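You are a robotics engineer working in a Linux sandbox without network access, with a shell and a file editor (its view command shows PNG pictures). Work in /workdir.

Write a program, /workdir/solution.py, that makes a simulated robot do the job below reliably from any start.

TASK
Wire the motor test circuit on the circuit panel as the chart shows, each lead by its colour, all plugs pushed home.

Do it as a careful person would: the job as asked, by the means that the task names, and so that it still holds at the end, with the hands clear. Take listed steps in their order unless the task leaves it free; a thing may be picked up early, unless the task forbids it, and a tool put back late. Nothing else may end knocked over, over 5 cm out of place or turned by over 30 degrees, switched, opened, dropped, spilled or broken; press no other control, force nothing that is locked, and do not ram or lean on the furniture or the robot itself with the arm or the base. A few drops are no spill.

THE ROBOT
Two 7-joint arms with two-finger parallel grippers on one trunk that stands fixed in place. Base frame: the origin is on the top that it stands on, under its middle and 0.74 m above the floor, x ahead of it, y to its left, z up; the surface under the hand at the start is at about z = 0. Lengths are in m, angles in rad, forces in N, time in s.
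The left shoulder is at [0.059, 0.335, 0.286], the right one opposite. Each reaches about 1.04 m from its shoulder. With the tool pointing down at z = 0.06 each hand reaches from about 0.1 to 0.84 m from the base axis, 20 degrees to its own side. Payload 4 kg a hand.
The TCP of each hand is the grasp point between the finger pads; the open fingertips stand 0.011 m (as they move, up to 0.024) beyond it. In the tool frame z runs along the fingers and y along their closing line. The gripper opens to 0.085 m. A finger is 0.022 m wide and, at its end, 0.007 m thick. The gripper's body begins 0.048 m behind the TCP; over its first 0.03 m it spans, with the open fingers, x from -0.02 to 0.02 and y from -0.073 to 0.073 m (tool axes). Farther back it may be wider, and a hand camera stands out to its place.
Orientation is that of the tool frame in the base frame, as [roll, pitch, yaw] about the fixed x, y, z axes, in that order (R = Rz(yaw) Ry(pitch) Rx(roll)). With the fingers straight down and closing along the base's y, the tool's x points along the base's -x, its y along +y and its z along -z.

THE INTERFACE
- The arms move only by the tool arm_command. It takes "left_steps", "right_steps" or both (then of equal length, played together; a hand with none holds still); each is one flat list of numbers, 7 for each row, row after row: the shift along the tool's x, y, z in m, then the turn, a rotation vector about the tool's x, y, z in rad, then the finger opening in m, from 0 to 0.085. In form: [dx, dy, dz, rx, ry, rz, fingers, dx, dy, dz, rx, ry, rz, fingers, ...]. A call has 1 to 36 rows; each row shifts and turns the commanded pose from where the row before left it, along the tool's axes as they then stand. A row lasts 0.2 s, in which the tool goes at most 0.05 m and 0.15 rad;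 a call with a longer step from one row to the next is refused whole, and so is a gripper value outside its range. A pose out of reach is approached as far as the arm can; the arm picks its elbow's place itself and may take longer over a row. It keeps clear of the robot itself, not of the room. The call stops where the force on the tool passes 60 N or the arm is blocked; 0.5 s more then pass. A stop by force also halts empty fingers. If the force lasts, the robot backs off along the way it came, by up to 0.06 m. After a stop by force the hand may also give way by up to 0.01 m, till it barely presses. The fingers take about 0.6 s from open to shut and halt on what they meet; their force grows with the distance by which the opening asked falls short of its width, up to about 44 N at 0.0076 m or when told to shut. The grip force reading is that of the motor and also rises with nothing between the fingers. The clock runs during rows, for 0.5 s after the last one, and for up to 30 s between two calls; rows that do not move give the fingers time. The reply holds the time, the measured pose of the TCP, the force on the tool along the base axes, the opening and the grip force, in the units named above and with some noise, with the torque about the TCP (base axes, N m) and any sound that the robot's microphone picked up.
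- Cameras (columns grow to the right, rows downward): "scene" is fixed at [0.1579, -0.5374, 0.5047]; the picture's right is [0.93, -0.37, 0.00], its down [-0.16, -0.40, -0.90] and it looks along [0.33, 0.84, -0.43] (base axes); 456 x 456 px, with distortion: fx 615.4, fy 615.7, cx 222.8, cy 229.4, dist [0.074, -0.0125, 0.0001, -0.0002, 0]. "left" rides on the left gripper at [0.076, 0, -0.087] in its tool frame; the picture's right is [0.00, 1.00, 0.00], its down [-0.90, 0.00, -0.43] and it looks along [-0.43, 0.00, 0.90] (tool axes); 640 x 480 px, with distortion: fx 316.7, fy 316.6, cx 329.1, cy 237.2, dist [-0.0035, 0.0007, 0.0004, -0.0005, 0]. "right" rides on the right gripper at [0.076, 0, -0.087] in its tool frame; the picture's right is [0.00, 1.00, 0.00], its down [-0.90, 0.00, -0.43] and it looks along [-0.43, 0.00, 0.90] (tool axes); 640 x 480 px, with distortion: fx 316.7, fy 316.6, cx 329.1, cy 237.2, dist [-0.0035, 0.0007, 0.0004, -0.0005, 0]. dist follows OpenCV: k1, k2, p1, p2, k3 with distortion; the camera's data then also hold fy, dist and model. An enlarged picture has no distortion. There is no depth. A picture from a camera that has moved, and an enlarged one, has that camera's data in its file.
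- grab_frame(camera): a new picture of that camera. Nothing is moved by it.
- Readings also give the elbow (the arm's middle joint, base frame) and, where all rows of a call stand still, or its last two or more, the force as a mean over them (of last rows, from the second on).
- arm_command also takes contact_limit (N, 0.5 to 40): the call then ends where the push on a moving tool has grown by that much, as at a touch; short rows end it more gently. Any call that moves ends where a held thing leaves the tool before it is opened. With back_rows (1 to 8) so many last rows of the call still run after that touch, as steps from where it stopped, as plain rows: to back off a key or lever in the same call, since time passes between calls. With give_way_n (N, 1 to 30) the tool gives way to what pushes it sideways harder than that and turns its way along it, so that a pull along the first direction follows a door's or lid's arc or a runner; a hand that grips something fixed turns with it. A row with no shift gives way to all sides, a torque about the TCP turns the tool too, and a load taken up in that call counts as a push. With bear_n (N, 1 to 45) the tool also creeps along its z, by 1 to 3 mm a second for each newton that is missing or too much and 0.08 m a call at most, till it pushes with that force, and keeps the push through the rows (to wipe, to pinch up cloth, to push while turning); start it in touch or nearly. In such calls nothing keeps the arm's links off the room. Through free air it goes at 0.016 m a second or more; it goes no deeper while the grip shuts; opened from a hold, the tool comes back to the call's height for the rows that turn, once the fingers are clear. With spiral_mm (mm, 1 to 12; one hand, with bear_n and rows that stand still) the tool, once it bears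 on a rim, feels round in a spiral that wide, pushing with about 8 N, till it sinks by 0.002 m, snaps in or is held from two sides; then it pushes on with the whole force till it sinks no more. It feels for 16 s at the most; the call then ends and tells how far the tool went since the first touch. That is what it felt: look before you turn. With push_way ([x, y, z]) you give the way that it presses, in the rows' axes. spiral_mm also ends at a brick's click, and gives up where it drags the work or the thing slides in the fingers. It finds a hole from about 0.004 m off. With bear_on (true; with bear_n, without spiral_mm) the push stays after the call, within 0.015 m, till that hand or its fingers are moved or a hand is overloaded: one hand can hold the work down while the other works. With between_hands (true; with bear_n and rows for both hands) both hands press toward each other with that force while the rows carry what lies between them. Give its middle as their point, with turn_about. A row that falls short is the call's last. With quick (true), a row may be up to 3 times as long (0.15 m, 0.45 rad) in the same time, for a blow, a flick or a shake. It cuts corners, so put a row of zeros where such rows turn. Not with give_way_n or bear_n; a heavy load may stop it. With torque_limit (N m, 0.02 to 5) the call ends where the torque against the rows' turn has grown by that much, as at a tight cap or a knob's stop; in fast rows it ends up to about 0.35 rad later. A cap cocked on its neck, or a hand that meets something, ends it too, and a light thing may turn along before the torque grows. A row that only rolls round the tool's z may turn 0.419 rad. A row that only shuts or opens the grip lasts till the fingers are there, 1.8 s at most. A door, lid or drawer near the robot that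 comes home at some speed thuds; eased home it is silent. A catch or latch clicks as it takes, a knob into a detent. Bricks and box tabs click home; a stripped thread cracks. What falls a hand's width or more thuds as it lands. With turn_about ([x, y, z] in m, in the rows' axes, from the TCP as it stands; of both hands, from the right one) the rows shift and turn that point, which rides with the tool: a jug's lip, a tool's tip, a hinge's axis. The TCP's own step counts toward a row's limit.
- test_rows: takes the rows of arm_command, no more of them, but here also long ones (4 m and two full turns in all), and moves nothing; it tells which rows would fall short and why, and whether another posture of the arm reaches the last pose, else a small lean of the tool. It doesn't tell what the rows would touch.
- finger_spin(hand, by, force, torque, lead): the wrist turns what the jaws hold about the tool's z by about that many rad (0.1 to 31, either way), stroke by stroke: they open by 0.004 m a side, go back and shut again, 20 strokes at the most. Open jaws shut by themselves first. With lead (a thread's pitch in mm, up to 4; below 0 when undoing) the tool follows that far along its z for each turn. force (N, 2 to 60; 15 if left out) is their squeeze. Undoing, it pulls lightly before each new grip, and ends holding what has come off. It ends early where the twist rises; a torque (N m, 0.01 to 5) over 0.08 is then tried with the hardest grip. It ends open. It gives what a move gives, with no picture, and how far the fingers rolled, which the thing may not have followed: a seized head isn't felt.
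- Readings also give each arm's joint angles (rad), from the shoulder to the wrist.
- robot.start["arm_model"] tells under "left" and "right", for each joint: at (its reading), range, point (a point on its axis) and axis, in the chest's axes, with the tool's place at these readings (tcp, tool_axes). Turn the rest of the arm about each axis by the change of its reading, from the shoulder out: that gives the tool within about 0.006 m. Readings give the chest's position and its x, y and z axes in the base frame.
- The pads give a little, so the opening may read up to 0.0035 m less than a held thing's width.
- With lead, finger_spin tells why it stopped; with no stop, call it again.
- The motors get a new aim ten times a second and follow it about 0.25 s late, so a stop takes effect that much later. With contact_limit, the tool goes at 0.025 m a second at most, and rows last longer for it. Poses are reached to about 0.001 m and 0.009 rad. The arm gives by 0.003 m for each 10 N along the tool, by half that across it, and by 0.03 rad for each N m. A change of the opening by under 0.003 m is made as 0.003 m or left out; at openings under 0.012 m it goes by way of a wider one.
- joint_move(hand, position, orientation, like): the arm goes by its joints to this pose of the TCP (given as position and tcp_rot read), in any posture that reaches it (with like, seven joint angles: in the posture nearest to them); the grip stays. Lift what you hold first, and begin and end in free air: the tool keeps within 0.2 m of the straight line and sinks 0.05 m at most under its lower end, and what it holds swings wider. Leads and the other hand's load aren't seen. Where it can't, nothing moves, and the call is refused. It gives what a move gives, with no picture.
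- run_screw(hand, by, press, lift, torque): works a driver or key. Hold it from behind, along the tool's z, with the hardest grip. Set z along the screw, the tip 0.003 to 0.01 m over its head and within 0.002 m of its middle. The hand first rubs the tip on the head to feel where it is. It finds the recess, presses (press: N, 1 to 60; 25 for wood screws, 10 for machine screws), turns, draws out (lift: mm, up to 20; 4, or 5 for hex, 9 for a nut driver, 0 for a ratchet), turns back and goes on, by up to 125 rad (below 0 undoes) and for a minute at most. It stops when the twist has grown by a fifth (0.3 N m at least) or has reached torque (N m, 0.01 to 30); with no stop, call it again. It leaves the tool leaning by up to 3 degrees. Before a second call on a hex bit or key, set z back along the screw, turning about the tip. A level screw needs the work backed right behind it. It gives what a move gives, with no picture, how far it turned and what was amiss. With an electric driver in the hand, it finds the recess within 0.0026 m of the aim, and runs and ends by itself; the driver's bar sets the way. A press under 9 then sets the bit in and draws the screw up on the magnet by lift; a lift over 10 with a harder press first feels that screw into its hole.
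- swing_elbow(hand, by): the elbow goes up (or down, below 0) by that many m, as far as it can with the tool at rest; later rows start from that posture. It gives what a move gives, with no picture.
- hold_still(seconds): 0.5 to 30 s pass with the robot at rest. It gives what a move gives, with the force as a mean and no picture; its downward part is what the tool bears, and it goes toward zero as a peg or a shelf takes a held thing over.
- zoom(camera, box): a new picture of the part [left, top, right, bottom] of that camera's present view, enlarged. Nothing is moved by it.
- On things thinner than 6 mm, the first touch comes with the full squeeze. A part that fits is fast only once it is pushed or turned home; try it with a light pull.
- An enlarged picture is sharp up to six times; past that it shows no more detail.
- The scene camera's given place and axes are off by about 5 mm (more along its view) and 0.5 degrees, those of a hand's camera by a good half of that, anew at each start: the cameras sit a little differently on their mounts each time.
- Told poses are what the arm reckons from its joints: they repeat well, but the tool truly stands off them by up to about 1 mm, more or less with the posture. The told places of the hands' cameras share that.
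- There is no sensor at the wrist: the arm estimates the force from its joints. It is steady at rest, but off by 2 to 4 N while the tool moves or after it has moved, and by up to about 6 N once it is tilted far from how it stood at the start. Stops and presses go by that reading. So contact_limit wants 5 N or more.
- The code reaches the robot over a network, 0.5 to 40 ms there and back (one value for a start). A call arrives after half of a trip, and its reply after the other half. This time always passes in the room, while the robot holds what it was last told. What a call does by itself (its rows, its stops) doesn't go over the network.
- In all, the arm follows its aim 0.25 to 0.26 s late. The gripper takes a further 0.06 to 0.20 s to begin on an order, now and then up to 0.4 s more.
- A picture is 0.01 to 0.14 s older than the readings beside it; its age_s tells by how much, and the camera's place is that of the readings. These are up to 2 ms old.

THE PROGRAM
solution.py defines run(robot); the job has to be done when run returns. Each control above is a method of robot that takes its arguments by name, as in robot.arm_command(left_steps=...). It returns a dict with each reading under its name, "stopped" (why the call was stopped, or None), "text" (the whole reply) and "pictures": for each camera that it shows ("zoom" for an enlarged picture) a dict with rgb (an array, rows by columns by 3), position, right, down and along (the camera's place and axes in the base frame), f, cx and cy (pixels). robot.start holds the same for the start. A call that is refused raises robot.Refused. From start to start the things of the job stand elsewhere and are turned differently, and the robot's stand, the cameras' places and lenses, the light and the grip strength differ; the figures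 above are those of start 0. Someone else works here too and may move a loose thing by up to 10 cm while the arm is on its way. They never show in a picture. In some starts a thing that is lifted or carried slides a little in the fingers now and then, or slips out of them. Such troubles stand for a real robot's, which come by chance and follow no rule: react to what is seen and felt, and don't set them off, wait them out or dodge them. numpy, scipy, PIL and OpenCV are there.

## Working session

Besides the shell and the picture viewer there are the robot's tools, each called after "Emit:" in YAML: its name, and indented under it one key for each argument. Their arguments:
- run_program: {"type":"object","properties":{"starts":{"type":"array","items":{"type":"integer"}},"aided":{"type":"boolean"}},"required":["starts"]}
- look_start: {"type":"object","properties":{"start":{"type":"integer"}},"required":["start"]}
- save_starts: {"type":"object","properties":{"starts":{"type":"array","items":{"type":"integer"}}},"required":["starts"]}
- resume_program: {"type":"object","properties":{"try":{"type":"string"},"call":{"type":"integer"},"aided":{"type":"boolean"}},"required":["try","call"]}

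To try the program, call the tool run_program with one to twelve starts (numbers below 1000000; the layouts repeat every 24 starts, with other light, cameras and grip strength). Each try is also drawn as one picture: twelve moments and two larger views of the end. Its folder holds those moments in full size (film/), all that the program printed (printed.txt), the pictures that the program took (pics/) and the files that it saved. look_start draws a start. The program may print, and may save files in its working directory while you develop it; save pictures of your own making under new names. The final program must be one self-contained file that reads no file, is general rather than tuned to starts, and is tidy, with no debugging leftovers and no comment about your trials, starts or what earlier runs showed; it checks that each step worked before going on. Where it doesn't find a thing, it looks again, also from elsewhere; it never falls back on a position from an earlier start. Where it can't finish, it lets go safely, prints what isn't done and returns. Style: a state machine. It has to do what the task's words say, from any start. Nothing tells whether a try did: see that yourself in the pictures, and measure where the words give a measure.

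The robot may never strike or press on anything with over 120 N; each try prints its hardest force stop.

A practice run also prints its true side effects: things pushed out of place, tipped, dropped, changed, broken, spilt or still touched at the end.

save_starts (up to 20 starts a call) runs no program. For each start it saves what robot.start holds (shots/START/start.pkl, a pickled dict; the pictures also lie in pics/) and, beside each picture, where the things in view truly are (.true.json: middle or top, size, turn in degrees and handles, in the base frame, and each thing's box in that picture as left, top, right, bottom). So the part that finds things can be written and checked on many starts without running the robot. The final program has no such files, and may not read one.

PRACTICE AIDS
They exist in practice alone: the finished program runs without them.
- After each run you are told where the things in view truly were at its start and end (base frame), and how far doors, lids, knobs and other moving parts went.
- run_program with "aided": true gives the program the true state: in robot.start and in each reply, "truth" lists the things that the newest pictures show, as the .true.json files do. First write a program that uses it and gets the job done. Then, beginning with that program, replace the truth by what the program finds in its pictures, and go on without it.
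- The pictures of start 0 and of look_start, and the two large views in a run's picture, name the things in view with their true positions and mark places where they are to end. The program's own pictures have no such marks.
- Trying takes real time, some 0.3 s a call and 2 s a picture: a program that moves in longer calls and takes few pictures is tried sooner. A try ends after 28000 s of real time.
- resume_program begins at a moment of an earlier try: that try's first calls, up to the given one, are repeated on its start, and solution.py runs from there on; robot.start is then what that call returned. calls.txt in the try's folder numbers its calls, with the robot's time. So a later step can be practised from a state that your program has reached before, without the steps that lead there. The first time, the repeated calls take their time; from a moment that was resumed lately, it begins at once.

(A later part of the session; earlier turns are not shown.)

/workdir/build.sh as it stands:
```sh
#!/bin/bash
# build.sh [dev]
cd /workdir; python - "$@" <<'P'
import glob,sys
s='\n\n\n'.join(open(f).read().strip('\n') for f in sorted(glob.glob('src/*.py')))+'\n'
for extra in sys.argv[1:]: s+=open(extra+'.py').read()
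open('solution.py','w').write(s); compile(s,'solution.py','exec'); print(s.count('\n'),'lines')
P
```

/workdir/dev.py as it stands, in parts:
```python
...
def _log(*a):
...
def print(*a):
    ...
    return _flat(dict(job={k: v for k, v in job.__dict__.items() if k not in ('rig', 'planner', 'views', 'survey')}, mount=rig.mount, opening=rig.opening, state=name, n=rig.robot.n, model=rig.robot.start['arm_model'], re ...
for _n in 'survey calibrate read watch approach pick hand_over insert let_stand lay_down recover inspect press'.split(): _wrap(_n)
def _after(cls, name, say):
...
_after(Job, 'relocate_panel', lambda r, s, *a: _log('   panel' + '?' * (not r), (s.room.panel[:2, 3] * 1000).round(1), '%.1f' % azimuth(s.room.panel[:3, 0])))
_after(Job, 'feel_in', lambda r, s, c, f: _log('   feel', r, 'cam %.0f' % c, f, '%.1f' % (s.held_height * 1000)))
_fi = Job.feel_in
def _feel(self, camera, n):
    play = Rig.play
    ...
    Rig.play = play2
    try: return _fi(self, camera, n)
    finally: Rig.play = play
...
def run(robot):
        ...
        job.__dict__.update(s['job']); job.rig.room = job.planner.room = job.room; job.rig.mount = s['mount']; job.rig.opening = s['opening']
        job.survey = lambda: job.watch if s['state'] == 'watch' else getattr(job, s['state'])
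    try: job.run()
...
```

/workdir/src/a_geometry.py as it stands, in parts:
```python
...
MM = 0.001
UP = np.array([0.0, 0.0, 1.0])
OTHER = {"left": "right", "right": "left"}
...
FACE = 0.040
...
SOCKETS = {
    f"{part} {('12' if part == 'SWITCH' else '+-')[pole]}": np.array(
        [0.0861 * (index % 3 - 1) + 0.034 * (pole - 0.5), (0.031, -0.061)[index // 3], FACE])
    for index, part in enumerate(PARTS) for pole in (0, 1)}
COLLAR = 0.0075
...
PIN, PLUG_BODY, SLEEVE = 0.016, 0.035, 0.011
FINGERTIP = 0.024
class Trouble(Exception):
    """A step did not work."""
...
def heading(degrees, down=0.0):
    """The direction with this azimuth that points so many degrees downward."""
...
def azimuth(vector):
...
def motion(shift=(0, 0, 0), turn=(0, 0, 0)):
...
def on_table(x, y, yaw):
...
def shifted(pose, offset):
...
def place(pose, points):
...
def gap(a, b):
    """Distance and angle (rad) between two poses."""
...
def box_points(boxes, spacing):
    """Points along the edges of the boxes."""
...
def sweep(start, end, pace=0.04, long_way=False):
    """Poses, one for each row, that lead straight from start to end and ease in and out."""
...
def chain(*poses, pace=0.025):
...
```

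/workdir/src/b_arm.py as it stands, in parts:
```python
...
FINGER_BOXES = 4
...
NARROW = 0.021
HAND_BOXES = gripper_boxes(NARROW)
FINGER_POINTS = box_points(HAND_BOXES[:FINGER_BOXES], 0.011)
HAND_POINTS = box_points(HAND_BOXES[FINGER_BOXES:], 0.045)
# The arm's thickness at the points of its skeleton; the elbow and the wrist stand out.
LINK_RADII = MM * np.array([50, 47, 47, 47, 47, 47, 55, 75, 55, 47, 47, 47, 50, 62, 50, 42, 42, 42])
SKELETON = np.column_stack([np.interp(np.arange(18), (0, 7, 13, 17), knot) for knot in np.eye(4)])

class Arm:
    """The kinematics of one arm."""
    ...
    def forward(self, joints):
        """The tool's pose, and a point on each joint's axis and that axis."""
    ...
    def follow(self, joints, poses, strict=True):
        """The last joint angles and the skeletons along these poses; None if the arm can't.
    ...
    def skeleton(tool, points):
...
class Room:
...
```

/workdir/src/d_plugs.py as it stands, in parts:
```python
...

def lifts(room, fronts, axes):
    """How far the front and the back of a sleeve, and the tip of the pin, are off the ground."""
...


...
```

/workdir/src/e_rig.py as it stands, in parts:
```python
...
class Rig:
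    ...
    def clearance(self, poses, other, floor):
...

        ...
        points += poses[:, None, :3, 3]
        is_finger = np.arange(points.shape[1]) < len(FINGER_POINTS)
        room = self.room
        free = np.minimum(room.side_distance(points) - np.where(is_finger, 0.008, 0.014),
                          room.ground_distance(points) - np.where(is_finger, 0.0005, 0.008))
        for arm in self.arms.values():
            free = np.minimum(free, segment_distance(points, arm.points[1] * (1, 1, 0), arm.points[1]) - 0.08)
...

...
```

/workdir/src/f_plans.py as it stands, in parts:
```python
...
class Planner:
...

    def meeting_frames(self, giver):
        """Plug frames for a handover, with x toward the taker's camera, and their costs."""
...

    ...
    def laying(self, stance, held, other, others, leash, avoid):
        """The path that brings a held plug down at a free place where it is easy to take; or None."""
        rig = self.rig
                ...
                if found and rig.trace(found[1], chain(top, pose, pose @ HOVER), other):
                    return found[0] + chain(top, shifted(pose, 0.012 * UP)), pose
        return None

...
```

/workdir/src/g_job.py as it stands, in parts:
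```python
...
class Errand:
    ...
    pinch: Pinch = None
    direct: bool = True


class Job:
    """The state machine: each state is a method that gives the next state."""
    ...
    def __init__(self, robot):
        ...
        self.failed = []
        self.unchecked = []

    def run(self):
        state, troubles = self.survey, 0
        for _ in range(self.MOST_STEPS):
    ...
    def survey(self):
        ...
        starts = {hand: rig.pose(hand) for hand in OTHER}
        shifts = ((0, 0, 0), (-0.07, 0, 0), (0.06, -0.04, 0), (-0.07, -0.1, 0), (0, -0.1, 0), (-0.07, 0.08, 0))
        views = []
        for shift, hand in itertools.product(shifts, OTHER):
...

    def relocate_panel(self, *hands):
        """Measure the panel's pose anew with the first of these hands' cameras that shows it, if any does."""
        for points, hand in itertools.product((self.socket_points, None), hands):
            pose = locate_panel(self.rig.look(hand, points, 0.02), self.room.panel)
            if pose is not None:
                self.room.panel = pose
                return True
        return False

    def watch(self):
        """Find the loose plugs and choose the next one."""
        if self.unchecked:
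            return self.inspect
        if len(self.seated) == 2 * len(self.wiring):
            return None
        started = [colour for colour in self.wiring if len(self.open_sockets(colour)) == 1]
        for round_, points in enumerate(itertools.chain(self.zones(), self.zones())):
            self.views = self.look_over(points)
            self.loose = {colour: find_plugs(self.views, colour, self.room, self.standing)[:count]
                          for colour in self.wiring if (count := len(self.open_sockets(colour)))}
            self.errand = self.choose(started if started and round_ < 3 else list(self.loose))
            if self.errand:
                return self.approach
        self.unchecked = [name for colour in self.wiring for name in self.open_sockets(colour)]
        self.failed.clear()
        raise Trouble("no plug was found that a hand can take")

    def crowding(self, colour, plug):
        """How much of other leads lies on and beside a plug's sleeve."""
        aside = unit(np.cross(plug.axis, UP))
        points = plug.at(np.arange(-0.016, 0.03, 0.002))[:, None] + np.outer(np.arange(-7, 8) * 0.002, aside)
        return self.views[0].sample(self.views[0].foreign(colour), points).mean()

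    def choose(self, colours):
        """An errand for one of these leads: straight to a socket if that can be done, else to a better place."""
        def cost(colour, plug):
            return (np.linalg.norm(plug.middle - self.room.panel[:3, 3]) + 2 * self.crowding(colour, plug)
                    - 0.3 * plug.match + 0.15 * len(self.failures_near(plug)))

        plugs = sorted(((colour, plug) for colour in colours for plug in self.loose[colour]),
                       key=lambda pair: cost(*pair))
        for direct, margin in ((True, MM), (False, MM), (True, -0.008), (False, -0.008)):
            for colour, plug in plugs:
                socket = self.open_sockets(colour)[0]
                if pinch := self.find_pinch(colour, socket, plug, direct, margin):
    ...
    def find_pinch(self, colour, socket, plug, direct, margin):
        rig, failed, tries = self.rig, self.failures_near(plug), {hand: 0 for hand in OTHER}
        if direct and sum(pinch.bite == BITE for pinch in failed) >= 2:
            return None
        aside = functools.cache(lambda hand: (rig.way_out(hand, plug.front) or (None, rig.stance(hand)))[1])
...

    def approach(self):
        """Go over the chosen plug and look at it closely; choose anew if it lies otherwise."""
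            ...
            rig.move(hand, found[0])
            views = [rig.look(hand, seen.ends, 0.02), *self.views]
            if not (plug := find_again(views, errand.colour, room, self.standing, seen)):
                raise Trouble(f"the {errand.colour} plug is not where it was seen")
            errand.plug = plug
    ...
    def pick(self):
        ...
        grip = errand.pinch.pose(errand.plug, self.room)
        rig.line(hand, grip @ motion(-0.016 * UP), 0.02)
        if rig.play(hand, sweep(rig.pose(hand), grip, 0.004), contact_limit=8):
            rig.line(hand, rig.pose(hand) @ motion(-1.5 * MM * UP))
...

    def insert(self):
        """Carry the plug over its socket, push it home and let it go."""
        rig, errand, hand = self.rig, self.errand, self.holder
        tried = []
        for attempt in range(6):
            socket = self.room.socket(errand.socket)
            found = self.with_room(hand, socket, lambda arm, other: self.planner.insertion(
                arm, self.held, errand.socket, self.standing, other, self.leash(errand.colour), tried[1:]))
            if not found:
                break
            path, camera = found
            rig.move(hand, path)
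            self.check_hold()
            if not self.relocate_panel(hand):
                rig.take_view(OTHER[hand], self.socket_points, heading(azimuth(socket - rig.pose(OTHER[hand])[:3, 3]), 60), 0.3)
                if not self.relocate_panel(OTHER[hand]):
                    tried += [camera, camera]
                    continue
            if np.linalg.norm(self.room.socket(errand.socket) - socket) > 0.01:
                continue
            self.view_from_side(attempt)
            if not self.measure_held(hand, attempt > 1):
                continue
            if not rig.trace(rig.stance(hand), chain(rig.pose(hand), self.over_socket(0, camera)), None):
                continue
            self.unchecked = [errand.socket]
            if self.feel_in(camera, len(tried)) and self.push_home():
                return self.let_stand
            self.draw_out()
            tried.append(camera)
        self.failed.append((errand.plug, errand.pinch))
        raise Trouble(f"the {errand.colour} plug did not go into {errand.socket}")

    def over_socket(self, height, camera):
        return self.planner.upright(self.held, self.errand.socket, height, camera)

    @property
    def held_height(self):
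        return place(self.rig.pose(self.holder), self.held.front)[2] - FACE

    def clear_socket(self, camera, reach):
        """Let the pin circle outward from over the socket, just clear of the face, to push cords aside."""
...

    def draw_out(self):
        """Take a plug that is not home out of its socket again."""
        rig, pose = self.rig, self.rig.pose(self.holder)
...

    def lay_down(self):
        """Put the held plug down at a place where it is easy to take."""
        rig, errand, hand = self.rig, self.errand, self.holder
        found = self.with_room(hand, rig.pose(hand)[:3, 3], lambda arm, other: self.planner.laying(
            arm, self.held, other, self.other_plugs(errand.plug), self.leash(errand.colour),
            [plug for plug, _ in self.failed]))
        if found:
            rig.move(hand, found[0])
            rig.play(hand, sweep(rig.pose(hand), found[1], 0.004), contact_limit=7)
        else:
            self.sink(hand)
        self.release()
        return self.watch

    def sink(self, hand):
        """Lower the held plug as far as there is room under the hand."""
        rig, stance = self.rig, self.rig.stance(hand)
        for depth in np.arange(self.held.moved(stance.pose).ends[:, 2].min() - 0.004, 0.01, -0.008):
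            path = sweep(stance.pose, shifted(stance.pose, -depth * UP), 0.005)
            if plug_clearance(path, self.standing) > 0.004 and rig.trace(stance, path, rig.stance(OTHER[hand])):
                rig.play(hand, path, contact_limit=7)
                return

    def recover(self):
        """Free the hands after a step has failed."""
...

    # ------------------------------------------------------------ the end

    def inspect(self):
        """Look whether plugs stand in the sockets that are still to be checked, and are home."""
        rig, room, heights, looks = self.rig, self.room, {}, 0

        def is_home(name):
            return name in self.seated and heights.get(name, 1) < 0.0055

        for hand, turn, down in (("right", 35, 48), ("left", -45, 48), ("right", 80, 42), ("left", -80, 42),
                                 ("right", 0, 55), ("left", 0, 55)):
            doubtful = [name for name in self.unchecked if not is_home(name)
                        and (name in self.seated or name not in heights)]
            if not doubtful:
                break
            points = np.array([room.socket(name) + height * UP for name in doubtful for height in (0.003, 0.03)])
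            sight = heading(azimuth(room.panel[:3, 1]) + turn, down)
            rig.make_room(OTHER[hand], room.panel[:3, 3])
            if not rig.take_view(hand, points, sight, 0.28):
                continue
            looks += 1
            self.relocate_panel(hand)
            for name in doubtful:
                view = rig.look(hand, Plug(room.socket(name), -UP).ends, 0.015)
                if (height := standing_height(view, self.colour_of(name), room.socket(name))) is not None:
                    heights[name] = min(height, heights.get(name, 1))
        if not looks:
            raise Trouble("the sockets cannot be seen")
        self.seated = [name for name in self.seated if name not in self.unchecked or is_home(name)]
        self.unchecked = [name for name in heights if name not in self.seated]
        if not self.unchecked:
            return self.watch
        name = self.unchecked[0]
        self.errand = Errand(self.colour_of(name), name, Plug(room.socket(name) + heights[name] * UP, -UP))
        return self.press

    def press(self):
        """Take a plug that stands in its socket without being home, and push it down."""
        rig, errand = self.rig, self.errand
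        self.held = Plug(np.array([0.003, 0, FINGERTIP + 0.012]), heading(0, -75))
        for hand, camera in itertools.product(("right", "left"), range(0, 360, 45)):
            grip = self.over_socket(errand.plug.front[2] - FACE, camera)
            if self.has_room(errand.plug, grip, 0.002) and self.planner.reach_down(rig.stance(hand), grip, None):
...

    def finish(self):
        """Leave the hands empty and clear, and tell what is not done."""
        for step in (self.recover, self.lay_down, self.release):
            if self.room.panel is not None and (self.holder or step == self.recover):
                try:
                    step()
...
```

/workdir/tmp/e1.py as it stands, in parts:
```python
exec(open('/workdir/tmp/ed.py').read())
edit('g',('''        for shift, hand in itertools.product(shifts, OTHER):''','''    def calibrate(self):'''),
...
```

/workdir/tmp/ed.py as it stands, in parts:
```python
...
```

```bash
cd /workdir; export OMP_NUM_THREADS=1 OPENBLAS_NUM_THREADS=1; python - <<'P'
exec(open('/workdir/tmp/lib.py').read())
print(load_state('015:15',20)['job']['room'].__dict__.keys(), [k for k,v in load_state('015:15',20)['job']['room'].__dict__.items() if v is None], load_state('015:15',20)['job']['room'].walls)
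for n in numbers('015:15')[:16]:
    view=load_view('015:15',n)
    poses = [on_table(0, 0, np.radians(yaw)) @ motion((0, offset, 0)) for yaw in range(-110, -69, 5) for offset in np.arange(0.34, 0.66, 0.012)]
    m, near = CHART_PATTERN.search(view, poses, (0.45, 0.003))
    print(n,view.hand,view.tool[:3,3],round(m,2),near[:2,3],round(azimuth(near[:3,0])), search_chart(view) is not None)
print(load_state('015:15',52)['job']['room'].chart[:2,3])
P
grep -c "" /dev/null; for f in runs/01[345]*/log.txt; do grep -m1 "^CALIBRATE" $f | cut -d' ' -f2; done | tr '\n' ' '
```

```text
dict_keys(['panel', 'chart', 'walls']) ['chart'] {'left': (array([ 0.,  1., -0.]), np.float64(0.6955686302628065)), 'back': (array([ 1.,  0., -0.]), np.float64(0.7090000000000002))}
3 left [0.495 0.537 0.32 ] 0.24 [0.503 0.357] -80 False
4 right [0.373 0.051 0.232] 0.27 [0.503 0.083] -85 False
6 left [0.425 0.537 0.32 ] 0.25 [0.493 0.076] -85 False
8 right [0.303 0.051 0.232] 0.16 [0.335 0.26 ] -80 False
10 left [0.556 0.498 0.32 ] 0.21 [0.629 0.273] -90 False
12 left [0.425 0.437 0.32 ] 0.29 [0.492 0.079] -85 False
14 right [ 0.303 -0.049  0.232] 0.2 [0.503 0.083] -85 False
16 left [0.495 0.437 0.32 ] 0.26 [0.493 0.076] -85 False
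18 right [ 0.373 -0.048  0.232] 0.33 [0.501 0.083] -85 False
20 right [0.303 0.132 0.233] 0.16 [0.32  0.251] -70 False
23 left [0.495 0.437 0.32 ] 0.28 [0.493 0.076] -85 False
24 right [0.303 0.132 0.233] 0.16 [0.32  0.251] -70 False
26 left [0.425 0.438 0.32 ] 0.33 [0.492 0.079] -85 False
28 right [0.233 0.132 0.233] 0.14 [0.399 0.432] -90 False
30 left [0.555 0.397 0.319] 0.27 [0.493 0.076] -85 False
32 left [0.425 0.337 0.32 ] 0.56 [0.493 0.076] -85 True
[0.499 0.08 ]
0
#4 #6 #4 #4 #4 #8 #4 #4 #14 #4 #4 #12 #32 #4 #14 
```

```bash
cd /workdir; cp -r src tmp/src_v3; python - <<'P'
exec(open('tmp/ed.py').read())
edit('d', 'def lifts(room, fronts, axes):', '''def cord_across(views, socket):
    """The level way and the distance from a socket to a cord that lies across it in all these views, or None."""
    ways, distances = np.repeat(LIES[:24], 8, axis=0), np.tile(np.arange(8) * MM, 24)
    beside = np.multiply.outer(MM * np.r_[-13:-8, 9:14], np.cross(ways, UP))
    points = socket + 0.002 * UP + distances[:, None] * ways + beside
    scores = np.min([[view.sample(view.tint(colour), points).reshape(2, 5, -1).mean(1).min(0) for colour in COLOURS]
                     for view in views], axis=0).max(0)
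    return (ways[scores.argmax()], distances[scores.argmax()]) if scores.max() > 0.45 else None


def lifts(room, fronts, axes):''')
edit('e', '''        is_finger = np.arange(points.shape[1]) < len(FINGER_POINTS)
        room = self.room
        free = np.minimum(room.side_distance(points) - np.where(is_finger, 0.008, 0.014),
                          room.ground_distance(points) - np.where(is_finger, 0.0005, 0.008))
''', '''        free = np.minimum(self.room.side_distance(points) - np.minimum(MARGINS + 0.008, 0.014),
                          self.room.ground_distance(points) - MARGINS)
''')
edit('b', '''HAND_POINTS = box_points(HAND_BOXES[FINGER_BOXES:], 0.045)
''', '''HAND_POINTS = box_points(HAND_BOXES[FINGER_BOXES:], 0.045)
# How far each of these points has to stay from the table and the panel.
MARGINS = np.r_[np.full(len(FINGER_POINTS), 0.0005), np.where(HAND_POINTS[:, 2] > -0.02, 0.002, 0.008)]
''')
edit('f', '''    def meeting_frames(self, giver):''', '''    def stroke(self, held, socket, camera, way, distance, seated):
        """The poses that draw the pin that way over a socket, just clear of the face, from before a cord on."""
        poses, low = [], self.upright(held, socket, PIN + 0.0014, camera)
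        for reach in np.arange(distance - 0.0055, 0.026, 0.002):
            pose, pin = shifted(low, reach * way), self.room.socket(socket) + reach * way + 0.007 * UP
            if (self.room.ground_distance(pin[None])[0] < 0.004 or plug_clearance([pose], seated) < MM
                    or any(np.linalg.norm(pin - plug.front) < 0.016 for plug in seated)):
                break
            poses.append(pose)
        return poses

    def meeting_frames(self, giver):''',
'''        """The path that brings a held plug down at a free place where it is easy to take; or None."""''',
'''        """The path to over a free place where a held plug is easy to take, and the pose that lays it there."""''',
'''                    return found[0] + chain(top, shifted(pose, 0.012 * UP)), pose''',
'''                    return found[0], pose''')
edit('g',
'''    direct: bool = True

''', '''    direct: bool = True
    layings: int = 0

''',
'''        self.unchecked = []

    def run(self):''', '''        self.unchecked = []
        self.retaken = []

    def run(self):''',
'''        shifts = ((0, 0, 0), (-0.07, 0, 0), (0.06, -0.04, 0), (-0.07, -0.1, 0), (0, -0.1, 0), (-0.07, 0.08, 0))
''', '''        shifts = ((0, 0, 0), (-0.07, 0, 0), (0.06, -0.04, 0), (-0.07, -0.1, 0), (0, -0.1, 0), (-0.05, -0.2, 0.02),
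                  (-0.07, 0.08, 0))
''',
('    def relocate_panel(self, *hands):', '    def crowding('), '''    def relocate_panel(self, *hands):
        """Measure the panel's pose anew with the first of these hands' cameras that shows it; gives that view."""
        for points, hand in itertools.product((self.socket_points, None), hands):
            view = self.rig.look(hand, points, 0.02)
            if (pose := locate_panel(view, self.room.panel)) is not None:
                self.room.panel = pose
                return view
        return None

    def find_panel(self, busy):
        """Measure the panel's pose with a busy hand's camera, else with the other hand's; gives that view."""
        if view := self.relocate_panel(busy):
            return view
        free = OTHER[busy]
        sight = heading(azimuth(self.room.panel[:3, 3] - self.rig.pose(free)[:3, 3]), 60)
        self.rig.take_view(free, self.socket_points, sight, 0.3)
        return self.relocate_panel(free)

    def watch(self):
        """Find the loose plugs and choose the next one; a lead that is begun comes first."""
        if self.unchecked:
            return self.inspect
        if len(self.seated) == 2 * len(self.wiring):
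            return None
        begun = [name for name in self.seated if self.open_sockets(self.colour_of(name))]
        urgent = [name for name in begun if self.retaken.count(name) < 3]
        for points in self.zones():
            self.views = self.look_over(points)
            self.loose = {colour: find_plugs(self.views, colour, self.room, self.standing)[:count]
                          for colour in self.wiring if (count := len(self.open_sockets(colour)))}
            self.errand = self.choose([self.colour_of(name) for name in urgent] or list(self.loose))
            if self.errand:
                return self.approach
        if urgent:
            self.errand = Errand(self.colour_of(urgent[0]), urgent[0], Plug(self.room.socket(urgent[0]), -UP))
            return self.unplug
        self.unchecked = [name for colour in self.wiring for name in self.open_sockets(colour)]
        self.failed.clear()
        self.retaken.clear()
        raise Trouble("no plug was found that a hand can take")

''',
('''        """An errand for one of these leads''', '        plugs = sorted('), '''        """An errand for one of these leads: straight to a socket if that can be done, else to a better place.

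        A lead that spans the panel comes last, as its cord will lie over other sockets.
        """
        def cost(colour, plug):
            span = np.linalg.norm(np.subtract(*(SOCKETS[name] for name in self.wiring[colour])))
            return (np.linalg.norm(plug.middle - self.room.panel[:3, 3]) + 2 * self.crowding(colour, plug)
                    - 0.3 * plug.match + 0.15 * len(self.failures_near(plug)) + 0.6 * (span > 0.15))

''',
'''        if direct and sum(pinch.bite == BITE for pinch in failed) >= 2:
''', '''        if len(failed) >= 5 or direct and sum(pinch.bite == BITE for pinch in failed) >= 2:
''',
'''    def approach(self):''', '''    def look_closely(self, hand, colour, seen):
        """The plug under a hand, measured anew; if it is doubtful, the hand looks from a second place."""
        rig, room, pose = self.rig, self.room, self.rig.pose(hand)
        views = [rig.look(hand, seen.ends, 0.02), *self.views]
        plug = find_again(views, colour, room, self.standing, seen)
        if plug and plug.match > 0.42 and in_stereo(views, plug):
            return plug
        for shift in ((-0.03, 0.045, -0.01), (-0.03, -0.045, -0.01), (-0.055, 0, -0.01)):
            path = chain(pose, pose @ motion(shift), pose, pace=0.02)
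            if rig.trace(rig.stance(hand), path, rig.stance(OTHER[hand])):
                rig.line(hand, pose @ motion(shift), 0.02)
                views[1:] = [rig.look(hand, seen.ends, 0.02)]
                rig.line(hand, pose, 0.02)
                return find_again(views, colour, room, self.standing, seen) or plug
        return plug

    def approach(self):''',
'''            views = [rig.look(hand, seen.ends, 0.02), *self.views]
            if not (plug := find_again(views, errand.colour, room, self.standing, seen)):
''', '''            if not (plug := self.look_closely(hand, errand.colour, seen)):
''',
'''        rig.line(hand, grip @ motion(-0.016 * UP), 0.02)
''', '''        rig.line(hand, grip @ motion(-0.016 * UP), 0.005, contact_limit=10)
''',
('    def insert(self):', '    def over_socket('), '''    def insert(self):
        """Carry the plug over its socket, clear that of cords, push the plug home and let it go."""
        rig, errand, hand = self.rig, self.errand, self.holder
        avoided, strokes, pushes = [], 0, 0
        for attempt in range(10):
            socket = self.room.socket(errand.socket)
            found = self.with_room(hand, socket, lambda arm, other: self.planner.insertion(
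                arm, self.held, errand.socket, self.standing, other, self.leash(errand.colour), avoided))
            if not found or pushes > 3:
                break
            path, camera = found
            rig.move(hand, path)
            self.check_hold()
            if not (view := self.find_panel(hand)):
                avoided.append(camera)
                continue
            if np.linalg.norm(self.room.socket(errand.socket) - socket) > 0.01:
                continue
            self.view_from_side(attempt - strokes)
            if not self.measure_held(hand, attempt - strokes > 1):
                continue
            if not rig.trace(rig.stance(hand), chain(rig.pose(hand), self.over_socket(0, camera)), None):
                continue
            if cord := strokes < 4 and self.cord_in_way(view):
                self.push_aside(camera, *cord, turned=strokes == 2)
                strokes += 1
                continue
            if pushes:
                self.push_aside(camera, heading(camera + 90 + 90 * pushes), 0, turned=False)
            self.unchecked = [errand.socket]
            if self.feel_in(camera) and self.push_home() and (self.held_height < 0.0022 or pushes > 1):
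                return self.let_stand
            self.draw_out()
            avoided += [camera] * (pushes > 0)
            pushes += 1
        self.failed.append((errand.plug, errand.pinch))
        raise Trouble(f"the {errand.colour} plug did not go into {errand.socket}")

''',
('    def clear_socket(', '    def draw_out('), '''    def cord_in_way(self, view):
        """Where a cord lies across the errand's socket, if this view and the free hand's show one."""
        socket = self.room.socket(self.errand.socket)
        if not cord_across([view], socket):
            return None
        second = self.rig.look(OTHER[self.holder], socket[None], 0.03)
        return cord_across([view, second] if second.shows(socket + 0.012 * LIES[:24]).all() else [view], socket)

    def push_aside(self, camera, way, distance, turned):
        """Let the pin push a cord off the socket: the way that has more room, or else, if turned, the other."""
        rig, hand = self.rig, self.holder
        onward, back = (self.planner.stroke(self.held, self.errand.socket, camera, sign * way, sign * distance,
                                            self.standing) for sign in (1, -1))
        stroke = onward if (len(onward) + 2 * distance / MM + 2 > len(back)) != turned else back
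        if stroke:
            rig.line(hand, shifted(stroke[0], 0.006 * UP), 0.015)
            rig.play(hand, stroke, contact_limit=8)
            rig.line(hand, shifted(rig.pose(hand), 0.012 * UP), 0.006)

    def feel_in(self, camera):
        """Feel for the hole with light touches of the pin; tells whether the pin went in."""
        rig, hand = self.rig, self.holder
        above, inside = self.over_socket(PIN + 0.004, camera), self.over_socket(PIN - 0.005, camera)
        rig.line(hand, above, 0.015)
        rig.snapped = False
        for offset in place(on_table(0, 0, np.radians(camera)), PROBES):
            start = shifted(above, offset)
            if self.held_height < PIN + 0.003:
                rig.move(hand, chain(rig.pose(hand), shifted(rig.pose(hand), 0.004 * UP), start, pace=0.005))
            rig.trim(hand, start)
            rig.play(hand, sweep(start, shifted(inside, offset), 0.002), contact_limit=7)
            if not PIN - 0.0018 < self.held_height < PIN + 0.0025:
                return self.held_height < PIN
        return False

    def push_home(self):
        """Press the held plug down, harder each time, till it is heard to snap in; tells whether it did."""
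        for options in (dict(bear_n=19, spiral_mm=2), dict(bear_n=26), dict(bear_n=33)):
            self.rig.command(self.holder, [np.zeros(6)] * 6, push_way=self.held.axis.tolist(), **options)
            self.check_hold()
            if self.rig.snapped or not -0.003 < self.held_height < PIN - 0.0018:
                break
        return self.rig.snapped

''',
'''        """Take a plug that is not home out of its socket again."""''', '''        """Draw the held plug up out of its socket."""''',
('    def lay_down(self):', '    def sink('), '''    def lay_down(self):
        """Put the held plug down at a place where it is easy to take."""
        rig, errand, hand = self.rig, self.errand, self.holder
        errand.layings += 1
        found = errand.layings < 3 and self.with_room(
            hand, rig.pose(hand)[:3, 3], lambda arm, other: self.planner.laying(
                arm, self.held, other, self.other_plugs(errand.plug), self.leash(errand.colour),
                [plug for plug, _ in self.failed]))
        if found:
            path, pose = found
            rig.move(hand, path)
            rig.play(hand, sweep(rig.pose(hand), pose, 0.005), contact_limit=8)
            if gap(rig.pose(hand), pose)[0] > 0.025:
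                self.failed.append((self.held.moved(pose), None))
                raise Trouble("the hand met something on its way down")
        else:
            self.sink(hand)
        self.release()
        return self.watch

''',
('    def recover(self):', '    # ------------------------------------------------------------ the end'), '''    def free_hands(self):
        """Draw both hands back; they open, unless one still holds a plug that is not in a socket."""
        rig = self.rig
        if self.holder and (rig.width(self.holder) < 0.003 or self.unchecked):
            self.holder = self.held = None
        for hand in sorted(OTHER, key=lambda each: each == self.holder):
            if hand != self.holder:
                rig.grip(hand, NARROW)
            rig.back_off(hand)

    def recover(self):
        """Free the hands after a step has failed; a plug that is still held is to be put down."""
        self.free_hands()
        if not self.holder:
            return self.watch
        self.find_panel(self.holder)
        return self.lay_down

    # ------------------------------------------------------------ plugs that stand in sockets

    def take_standing(self, hands):
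        """Shut one of these hands on the errand's plug where it stands, from a new side each time."""
        rig, errand = self.rig, self.errand
        self.held = Plug(np.array([0.003, 0, FINGERTIP + 0.012]), heading(0, -75))
        self.retaken.append(errand.socket)
        first = 135 * self.retaken.count(errand.socket)
        for hand, camera in itertools.product(hands, range(first, first + 360, 45)):
            grip = self.over_socket(errand.plug.front[2] - FACE, camera)
            others = [plug for plug in self.standing if np.linalg.norm(plug.front - errand.plug.front) > 0.015]
            if plug_clearance([grip], others) > 0.002 and self.planner.reach_down(rig.stance(hand), grip, None):
                if found := self.with_room(hand, errand.plug.front,
                                           lambda arm, other: self.planner.reach_down(arm, grip, other)):
                    break
        else:
            raise Trouble(f"the plug in {errand.socket} cannot be reached")
        rig.move(hand, found[0])
        if self.relocate_panel(hand):
            grip = self.over_socket(errand.plug.front[2] - FACE, camera)
        rig.line(hand, grip, 0.005, contact_limit=8)
        self.unchecked = [errand.socket]
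        rig.grip(hand, 0)
        if not 0.008 < rig.width(hand) < 0.0128:
            raise Trouble(f"the fingers did not shut on the plug in {errand.socket} alone")
        self.holder, rig.snapped = hand, False

    def unplug(self):
        """Take a lead's first plug out again and draw the lead aside, as its other plug cannot be taken."""
        self.take_standing(["left"])
        self.seated.remove(self.errand.socket)
        self.failed.clear()
        self.draw_out()
        self.rig.make_room(self.holder, self.room.panel[:3, 3])
        self.check_hold()
        return self.lay_down

''',
('    def inspect(self):', '    def finish('), '''    def inspect(self):
        """Look whether plugs stand in the sockets that are still to be checked, and are home.

        A plug that has snapped in counts as home unless it is seen to stand high or to be gone.
        """
        rig, room, heights, empty = self.rig, self.room, {}, set()

        def is_home(name):
            return name in self.seated and name not in empty and heights.get(name, 0) < 0.0055

        for hand, turn, down in (("right", 35, 48), ("left", -45, 48), ("right", 80, 42), ("left", -80, 42),
                                 ("right", 0, 55), ("left", 0, 55)):
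            doubtful = [name for name in self.unchecked if name not in empty
                        and (name not in heights or name in self.seated and not is_home(name))]
            if not doubtful:
                break
            points = np.array([room.socket(name) + height * UP for name in doubtful for height in (0.003, 0.03)])
            sight = heading(azimuth(room.panel[:3, 1]) + turn, down)
            rig.make_room(OTHER[hand], room.panel[:3, 3])
            if not rig.take_view(hand, points, sight, 0.28):
                continue
            self.relocate_panel(hand)
            for name in doubtful:
                view = rig.look(hand, Plug(room.socket(name), -UP).ends, 0.015)
                if (height := standing_height(view, self.colour_of(name), room.socket(name))) is not None:
                    heights[name] = min(height, heights.get(name, 1))
                elif np.isfinite(find_discs(view, room.panel, [SOCKETS[name]], COLLAR)).all():
                    empty.add(name)
        self.seated = [name for name in self.seated if name not in self.unchecked or is_home(name)]
        self.unchecked = [name for name in heights if name not in self.seated and name not in empty]
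        if not self.unchecked:
            return self.watch
        name = self.unchecked[0]
        self.errand = Errand(self.colour_of(name), name, Plug(room.socket(name) + heights[name] * UP, -UP))
        return self.press

    def press(self):
        """Take a plug that stands in its socket without being home, and push it down or put it in anew."""
        self.take_standing(["right", "left"])
        if self.push_home():
            return self.let_stand
        self.draw_out()
        return self.insert

''',
'''        for step in (self.recover, self.lay_down, self.release):
            if self.room.panel is not None and (self.holder or step == self.recover):
''', '''        for step in (self.free_hands, self.lay_down, self.release):
            if self.room.panel is not None and (self.holder or step == self.free_hands):
''')
edit('dev.py', "recover inspect press'", "recover inspect press unplug'",
 "lambda r, s, c, f: _log('   feel', r, 'cam %.0f' % c, f, '%.1f' % (s.held_height * 1000)))", "lambda r, s, c: _log('   feel', r, 'cam %.0f' % c))\n_after(Job, 'cord_in_way', lambda r, *a: r and _log('   cord', r))\n_after(Job, 'push_aside', lambda r, *a: _log('   stroke'))\n_after(None, 'find_again', lambda r, v, *a: (len(v) == 2 or not r) and _log('   again', len(v), r and round(r.match, 2)))",
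 "def _feel(self, camera, n):", "def _feel(self, camera):", "try: return _fi(self, camera, n)", "try: return _fi(self, camera)",
 "        job.survey = lambda:", "        job.retaken = getattr(job, 'retaken', [])\n        job.survey = lambda:")
P
./build.sh dev; export OMP_NUM_THREADS=1 OPENBLAS_NUM_THREADS=1; cat > tmp/t20.py <<'P'
exec(open('/workdir/tmp/lib.py').read())
# cords across sockets at each insert
ims=[]
for r in sys.argv[1:]:
    S=numbers(r,'state'); out=[]
    for a,b in zip(S,S[1:]):
        s=load_state(r,a)
        if s['state']!='insert': continue
        room=load_state(r,b)['job']['room']; name=s['job']['errand'].socket; sock=room.socket(name)
        n=[n for n in numbers(r) if a<n<=b]
        if not n: continue
        V=load_view(r,n[0]); c=cord_across([V],sock); out.append('%d:%s%s'%(n[0],'' if V.shows(sock[None])[0] else 'hid ','-' if c is None else '%.0f/%.0f'%(azimuth(c[0]),c[1]*1e3)))
        if c:
            im=draw(V); p=V.project(sock).astype(int); cv2.line(im,tuple(p),tuple(V.project(sock+0.02*c[0]).astype(int)),(255,0,255),2); ims.append(im)
    print(r,' '.join(out))
if ims: sheet(ims[:12],4,0.55)
P
python tmp/t20.py 015:4 015:8 015:10 015:11 015:14 015:15 014:1 014:2 014:3 014:6 014:7 013:5 013:9 013:19 013:0
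```

```text
2308 lines
015:4 47:- 193:- 230:- 261:- 303:- 341:- 374:-105/1 410:-
015:8 53:- 91:- 131:- 162:- 192:- 221:120/3 323:-75/6 383:-
015:10 46:- 84:- 125:- 175:135/7 204:-75/7 292:-75/2 324:- 356:-
015:11 45:- 113:- 147:105/2 210:- 248:- 349:- 406:0/7
015:14 51:- 112:- 143:- 174:- 204:150/5 276:90/1 306:- 337:-
015:15 128:-15/2 167:- 229:- 262:- 295:- 327:- 363:- 417:-
014:1 51:- 84:- 120:- 151:- 183:- 226:- 257:- 288:-
014:2 83:- 151:- 182:- 233:- 297:- 329:165/4 362:-30/7 394:- 466:-
014:3 44:- 75:- 104:- 137:- 167:- 198:- 235:- 267:-
014:6 45:- 102:- 134:- 194:- 224:- 253:- 283:- 313:-90/3
014:7 59:- 90:- 121:- 152:- 183:- 217:- 253:- 285:-
013:5 49:- 82:- 117:- 176:-60/6 211:-60/7 244:- 336:- 376:- 417:120/1
013:9 44:- 75:- 106:- 135:- 166:- 265:- 294:- 397:-165/7
013:19 47:- 79:- 109:- 296:- 327:- 358:- 393:-
013:0 43:- 75:-60/3 107:- 144:- 175:165/5 206:- 236:- 269:180/5
```

View /workdir/tmp/a.png

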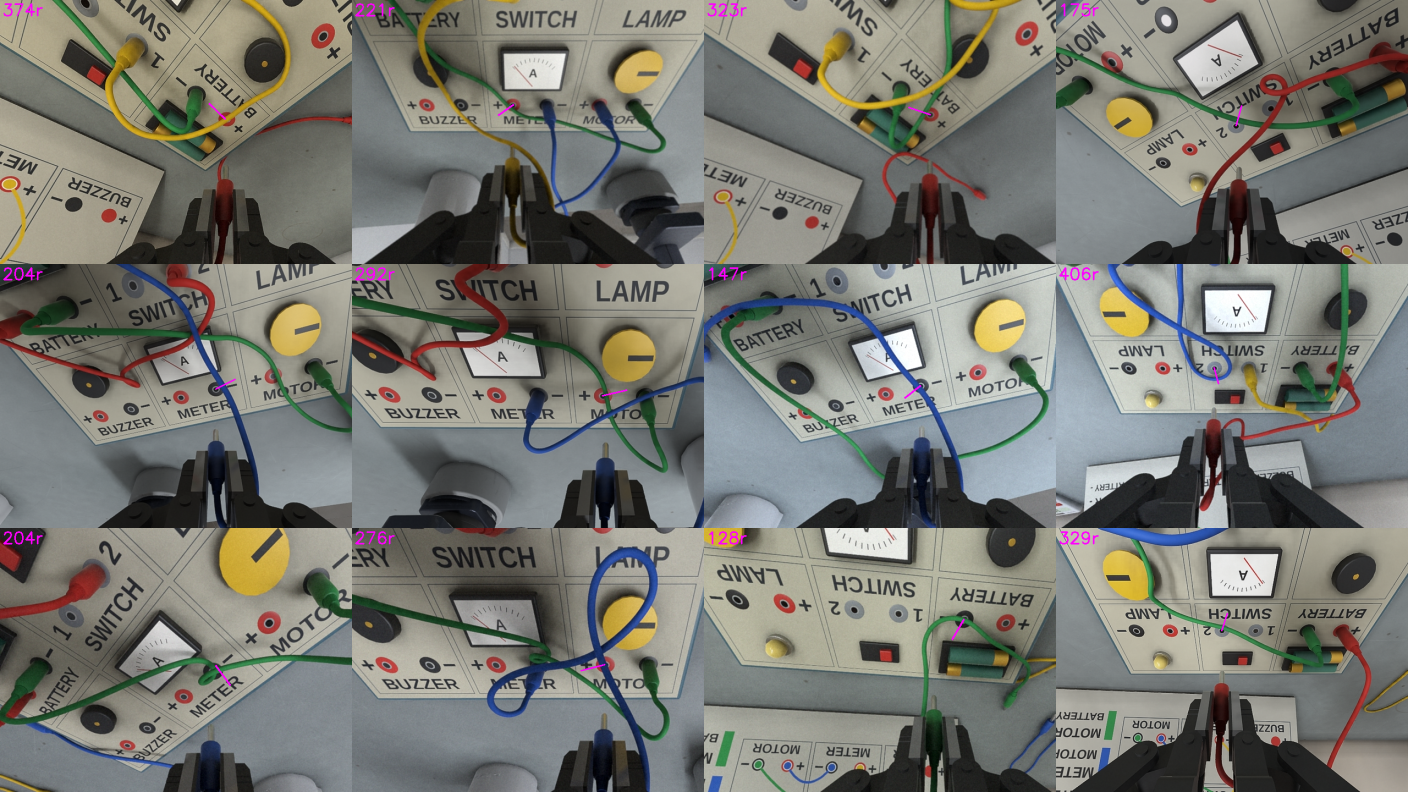

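```bash
cd /workdir; python - <<'P'
exec(open('tmp/ed.py').read())
edit('g', ('    def cord_in_way(', '    def push_aside('), '''    def cord_in_way(self, view, suspected):
        """Where a cord lies across the errand's socket; unless one is suspected, the free hand has to see it too."""
        socket = self.room.socket(self.errand.socket)
        if not (cord := cord_across([view], socket)):
            return None
        second = self.rig.look(OTHER[self.holder], socket[None], 0.03)
        if second.shows(socket + 0.012 * LIES[:24]).all():
            return cord_across([view, second], socket)
        return cord if suspected else None

''', "self.cord_in_way(view):", "self.cord_in_way(view, pushes > 0):")
P
export OMP_NUM_THREADS=1 OPENBLAS_NUM_THREADS=1; cat > tmp/t21.py <<'P'
exec(open('/workdir/tmp/lib.py').read())
def moves(r):
    f=open(rundir(r)+'/moves.pkl','rb')
    while True:
        try: yield pickle.load(f)
        except EOFError: return
if __name__=='__main__':
  E=[]
  for r in sys.argv[1:]:
    job=load_job(r,numbers(r,'state')[-1]); rig=job.rig
    for n,hand,j0,p0,poses,j1,stop,oj in moves(r):
        arm=rig.arms[hand]; f=arm.follow(j0,list(poses),strict=False)
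        if not f: continue
        t,pts,_=arm.forward(j1); sk=Arm.skeleton(t,pts); e=np.linalg.norm(sk[7]-f[1][-1][7])
        turn=sum(gap(a,b)[1] for a,b in zip([p0,*poses],poses)); way=sum(gap(a,b)[0] for a,b in zip([p0,*poses],poses))
        if not stop: E.append((e,turn,way))
        if e>0.05 or (stop and 'blocked' in stop): print(r,n,hand,len(poses),'turn %.1f way %.2f err %.0f'%(turn,way,e*1e3),j0.round(1),j1.round(1),(j1-f[0]).round(1),'B' if stop else '')
  E=np.array(E); print(len(E),np.percentile(E[:,0]*1e3,[50,75,90,95,99]))
P
python tmp/t21.py 015:4 015:8 015:10 015:11 015:14 015:15 | sed 's/  */ /g' | tail -32
```

```text
015:11 507 right 39 turn 4.7 way 0.56 err 57 [ 1.2 -0.2 1.9 2.1 -2.9 -1. 0.5] [ 2.4 -0.4 1. 2.4 -1.9 -0.5 2.3] [ 0.2 -0.1 0.1 0. 0.2 -0.2 -0.2] 
015:11 531 right 16 turn 0.5 way 0.53 err 119 [ 1.3 -1.6 0.7 2. -2.7 -1.8 2.9] [ 2.6 -1.4 1.4 2.4 -1.6 -0.8 2.2] [ 0. -0.3 -0.2 0. 0.1 -0.4 -0.1] 
015:11 541 right 8 turn 0.5 way 0.26 err 85 [ 2.3 -1. 1.4 2.3 -2.4 -0.5 2.9] [ 1.6 -1.3 0.6 2.4 -2.8 -1.2 2.5] [ 0.2 -0.1 -0.1 -0. 0.1 -0.1 -0.3] 
015:11 589 right 17 turn 0.3 way 0.54 err 90 [ 1.7 -0.1 0.1 2.2 -2.8 -1. -1.7] [ 1.4 -1.1 1.1 2.1 -2.2 -1.7 -0.6] [-0.1 0.2 0.2 0. -0. 0.2 0.2] 
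015:11 598 right 39 turn 4.7 way 0.59 err 55 [ 1.2 -0.2 1.8 2.1 -2.9 -1. 0.5] [ 2.4 -0.4 1. 2.4 -2. -0.5 2.4] [ 0.3 -0.1 0.2 -0. 0.2 -0.2 -0.2] 
015:11 604 right 9 turn 0.5 way 0.33 err 79 [ 2.2 -0.3 0.9 2.4 -2.1 -0.4 2.5] [ 2.4 -1. -0.1 2.4 -2.6 -1.6 2.7] [ 0.2 0. -0.1 0. 0. -0.1 -0.2] 
015:11 634 right 8 turn 0.5 way 0.26 err 83 [ 2.3 -1. 1.4 2.3 -2.3 -0.5 2.9] [ 1.6 -1.4 0.6 2.4 -2.8 -1.2 2.5] [ 0.2 -0.1 -0.1 -0. 0.1 -0.1 -0.3] 
015:11 680 right 17 turn 0.3 way 0.54 err 70 [ 1.6 -0.1 0.1 2.2 -2.8 -1. -1.7] [ 1.4 -1.1 1.1 2.1 -2.2 -1.7 -0.6] [-0.1 0.1 0.1 0. -0. 0.2 0.1] 
015:11 691 right 39 turn 4.7 way 0.56 err 58 [ 1.2 -0.2 1.8 2.1 -2.9 -1. 0.5] [ 2.5 -0.4 1. 2.4 -1.9 -0.6 2.3] [ 0.2 -0.1 0.1 -0. 0.1 -0.2 -0.2] 
015:11 697 right 9 turn 0.5 way 0.33 err 76 [ 2.2 -0.3 0.9 2.4 -2.1 -0.4 2.5] [ 2.4 -1. -0.1 2.4 -2.6 -1.5 2.7] [ 0.2 0. -0.1 0. 0. -0.1 -0.2] 
015:11 729 right 8 turn 0.5 way 0.26 err 84 [ 2.3 -1. 1.4 2.3 -2.3 -0.5 2.9] [ 1.6 -1.4 0.6 2.4 -2.8 -1.2 2.5] [ 0.2 -0.1 -0.1 -0. 0.1 -0.1 -0.3] 
015:11 789 right 7 turn 0.3 way 0.21 err 55 [ 2.8 -1. 1.4 2.2 -1.9 -0.8 2.7] [ 2.5 -1.1 0.8 2.2 -2.4 -1.4 2.8] [ 0.1 -0.1 -0.1 -0. 0.1 -0.1 -0.1] 
015:11 808 right 14 turn 1.5 way 0.43 err 56 [ 0.9 -1.1 1.2 2. -2.9 -1.6 2.2] [ 2.3 -0.8 1.3 2.3 -2.3 -0.4 2.2] [ 0. -0.1 -0.1 -0. 0.3 -0.1 -0.4] 
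015:11 899 right 12 turn 1.1 way 0.41 err 53 [ 1. -1.1 0.6 2.1 -3. -1.6 1. ] [ 2.5 -0.6 1.3 2.1 -2.5 -0.7 1.2] [ 0.1 -0.1 -0.1 -0. 0.3 -0.1 -0.3] 
015:11 935 right 36 turn 4.4 way 0.49 err 90 [ 1.9 -0.3 2.3 1.9 -2.8 -1.3 0.3] [ 2.4 -1.3 1.2 2.3 -2. -0.8 2.5] [ 0.1 -0.2 -0.2 -0. 0.2 -0.3 -0.2] 
015:11 940 right 8 turn 0.5 way 0.26 err 86 [ 2.3 -1. 1.4 2.3 -2.3 -0.5 2.9] [ 1.6 -1.4 0.6 2.4 -2.8 -1.2 2.5] [ 0.2 -0.1 -0.1 -0. 0.1 -0.1 -0.3] 
015:11 960 right 12 turn 1.1 way 0.42 err 55 [ 1. -1.2 0.6 2.1 -3. -1.6 1. ] [ 2.5 -0.6 1.3 2.1 -2.6 -0.6 1.2] [ 0.1 -0.1 -0.1 -0. 0.3 -0.1 -0.3] 
015:11 1082 right 12 turn 1.1 way 0.41 err 54 [ 1. -1.2 0.6 2.1 -2.9 -1.6 0.9] [ 2.5 -0.7 1.3 2.1 -2.5 -0.7 1.2] [ 0.1 -0.1 -0.1 -0. 0.3 -0.1 -0.3] 
015:11 1099 right 11 turn 0.8 way 0.38 err 72 [ 1.7 -1.2 1.1 2.4 -2.7 -1. -0.8] [ 1.2 -1.1 0.9 2.2 -2.3 -1.7 -0.5] [-0.1 0.1 0.1 0. -0. 0.2 0.2] 
015:11 1107 right 17 turn 0.3 way 0.54 err 59 [ 1.6 -0.1 0. 2.2 -2.8 -1. -1.7] [ 1.4 -1.1 1.1 2.1 -2.2 -1.7 -0.6] [-0.1 0.1 0.1 -0. -0. 0.2 0.1] 
015:11 1121 right 6 turn 0.3 way 0.16 err 60 [ 2.6 -1. 1.2 2.1 -2.1 -0.9 2.9] [ 2.5 -1.1 0.8 2.2 -2.4 -1.4 2.8] [ 0.1 -0.1 -0.1 -0. 0.1 -0.1 -0.2] 
015:11 1163 right 12 turn 1.1 way 0.41 err 55 [ 1. -1.2 0.6 2.1 -2.9 -1.6 0.9] [ 2.5 -0.7 1.3 2.1 -2.5 -0.7 1.2] [ 0.1 -0.1 -0.1 -0. 0.3 -0.1 -0.3] 
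015:11 1198 right 36 turn 4.4 way 0.49 err 63 [ 1.8 -0.3 2.3 1.9 -2.8 -1.3 0.3] [ 2.4 -1.3 1.2 2.3 -2. -0.8 2.5] [ 0.1 -0.1 -0.1 0. 0.1 -0.2 -0.1] 
015:11 1203 right 8 turn 0.5 way 0.27 err 100 [ 2.3 -1. 1.4 2.3 -2.4 -0.5 2.9] [ 1.6 -1.4 0.6 2.4 -2.8 -1.2 2.5] [ 0.2 -0.1 -0.2 -0. 0.1 -0.1 -0.3] 
015:11 1273 right 11 turn 0.8 way 0.38 err 76 [ 1.7 -1.2 1.1 2.4 -2.7 -1. -0.8] [ 1.2 -1.1 0.9 2.2 -2.3 -1.7 -0.5] [-0.1 0.1 0.1 0. -0. 0.2 0.2] 
015:11 1296 right 6 turn 0.3 way 0.16 err 61 [ 2.6 -1. 1.2 2.1 -2.1 -0.9 2.9] [ 2.5 -1.1 0.8 2.2 -2.4 -1.4 2.8] [ 0.1 -0.1 -0.1 0. 0.1 -0.1 -0.2] 
015:11 1339 right 12 turn 1.1 way 0.41 err 53 [ 1. -1.2 0.6 2.1 -3. -1.6 0.9] [ 2.5 -0.6 1.3 2.1 -2.5 -0.7 1.2] [ 0.1 -0.1 -0.1 -0. 0.3 -0.1 -0.3] 
015:11 1358 right 11 turn 0.8 way 0.38 err 77 [ 1.7 -1.3 1.1 2.4 -2.7 -1. -0.9] [ 1.2 -1.1 0.9 2.2 -2.3 -1.8 -0.5] [-0.1 0.1 0.1 0. 0. 0.2 0.2] 
015:11 1366 right 17 turn 0.3 way 0.54 err 84 [ 1.7 -0.1 0.1 2.2 -2.8 -1. -1.7] [ 1.4 -1.1 1.1 2.1 -2.2 -1.7 -0.6] [-0.1 0.2 0.2 0. -0. 0.2 0.2] 
015:11 1429 right 12 turn 1.1 way 0.42 err 57 [-2.2 1.1 -2.5 2.1 -2.9 -1.6 1.1] [-0.6 0.6 -1.7 2.1 -2.6 -0.6 1.3] [ 0. 0.1 -0.1 0. 0.3 -0.1 -0.3] 
015:14 31 right 16 turn 1.8 way 0.53 err 50 [ 1.1 -0.4 0.5 2.4 0.2 1.1 -0.8] [ 1.6 0.7 0.8 2.1 -2.2 0.7 2.4] [ 0.2 0.1 0.2 0. 0.1 0.1 -0.2] 
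1457 [ 2.187 4.58 19.441 38.683 73.668]
```

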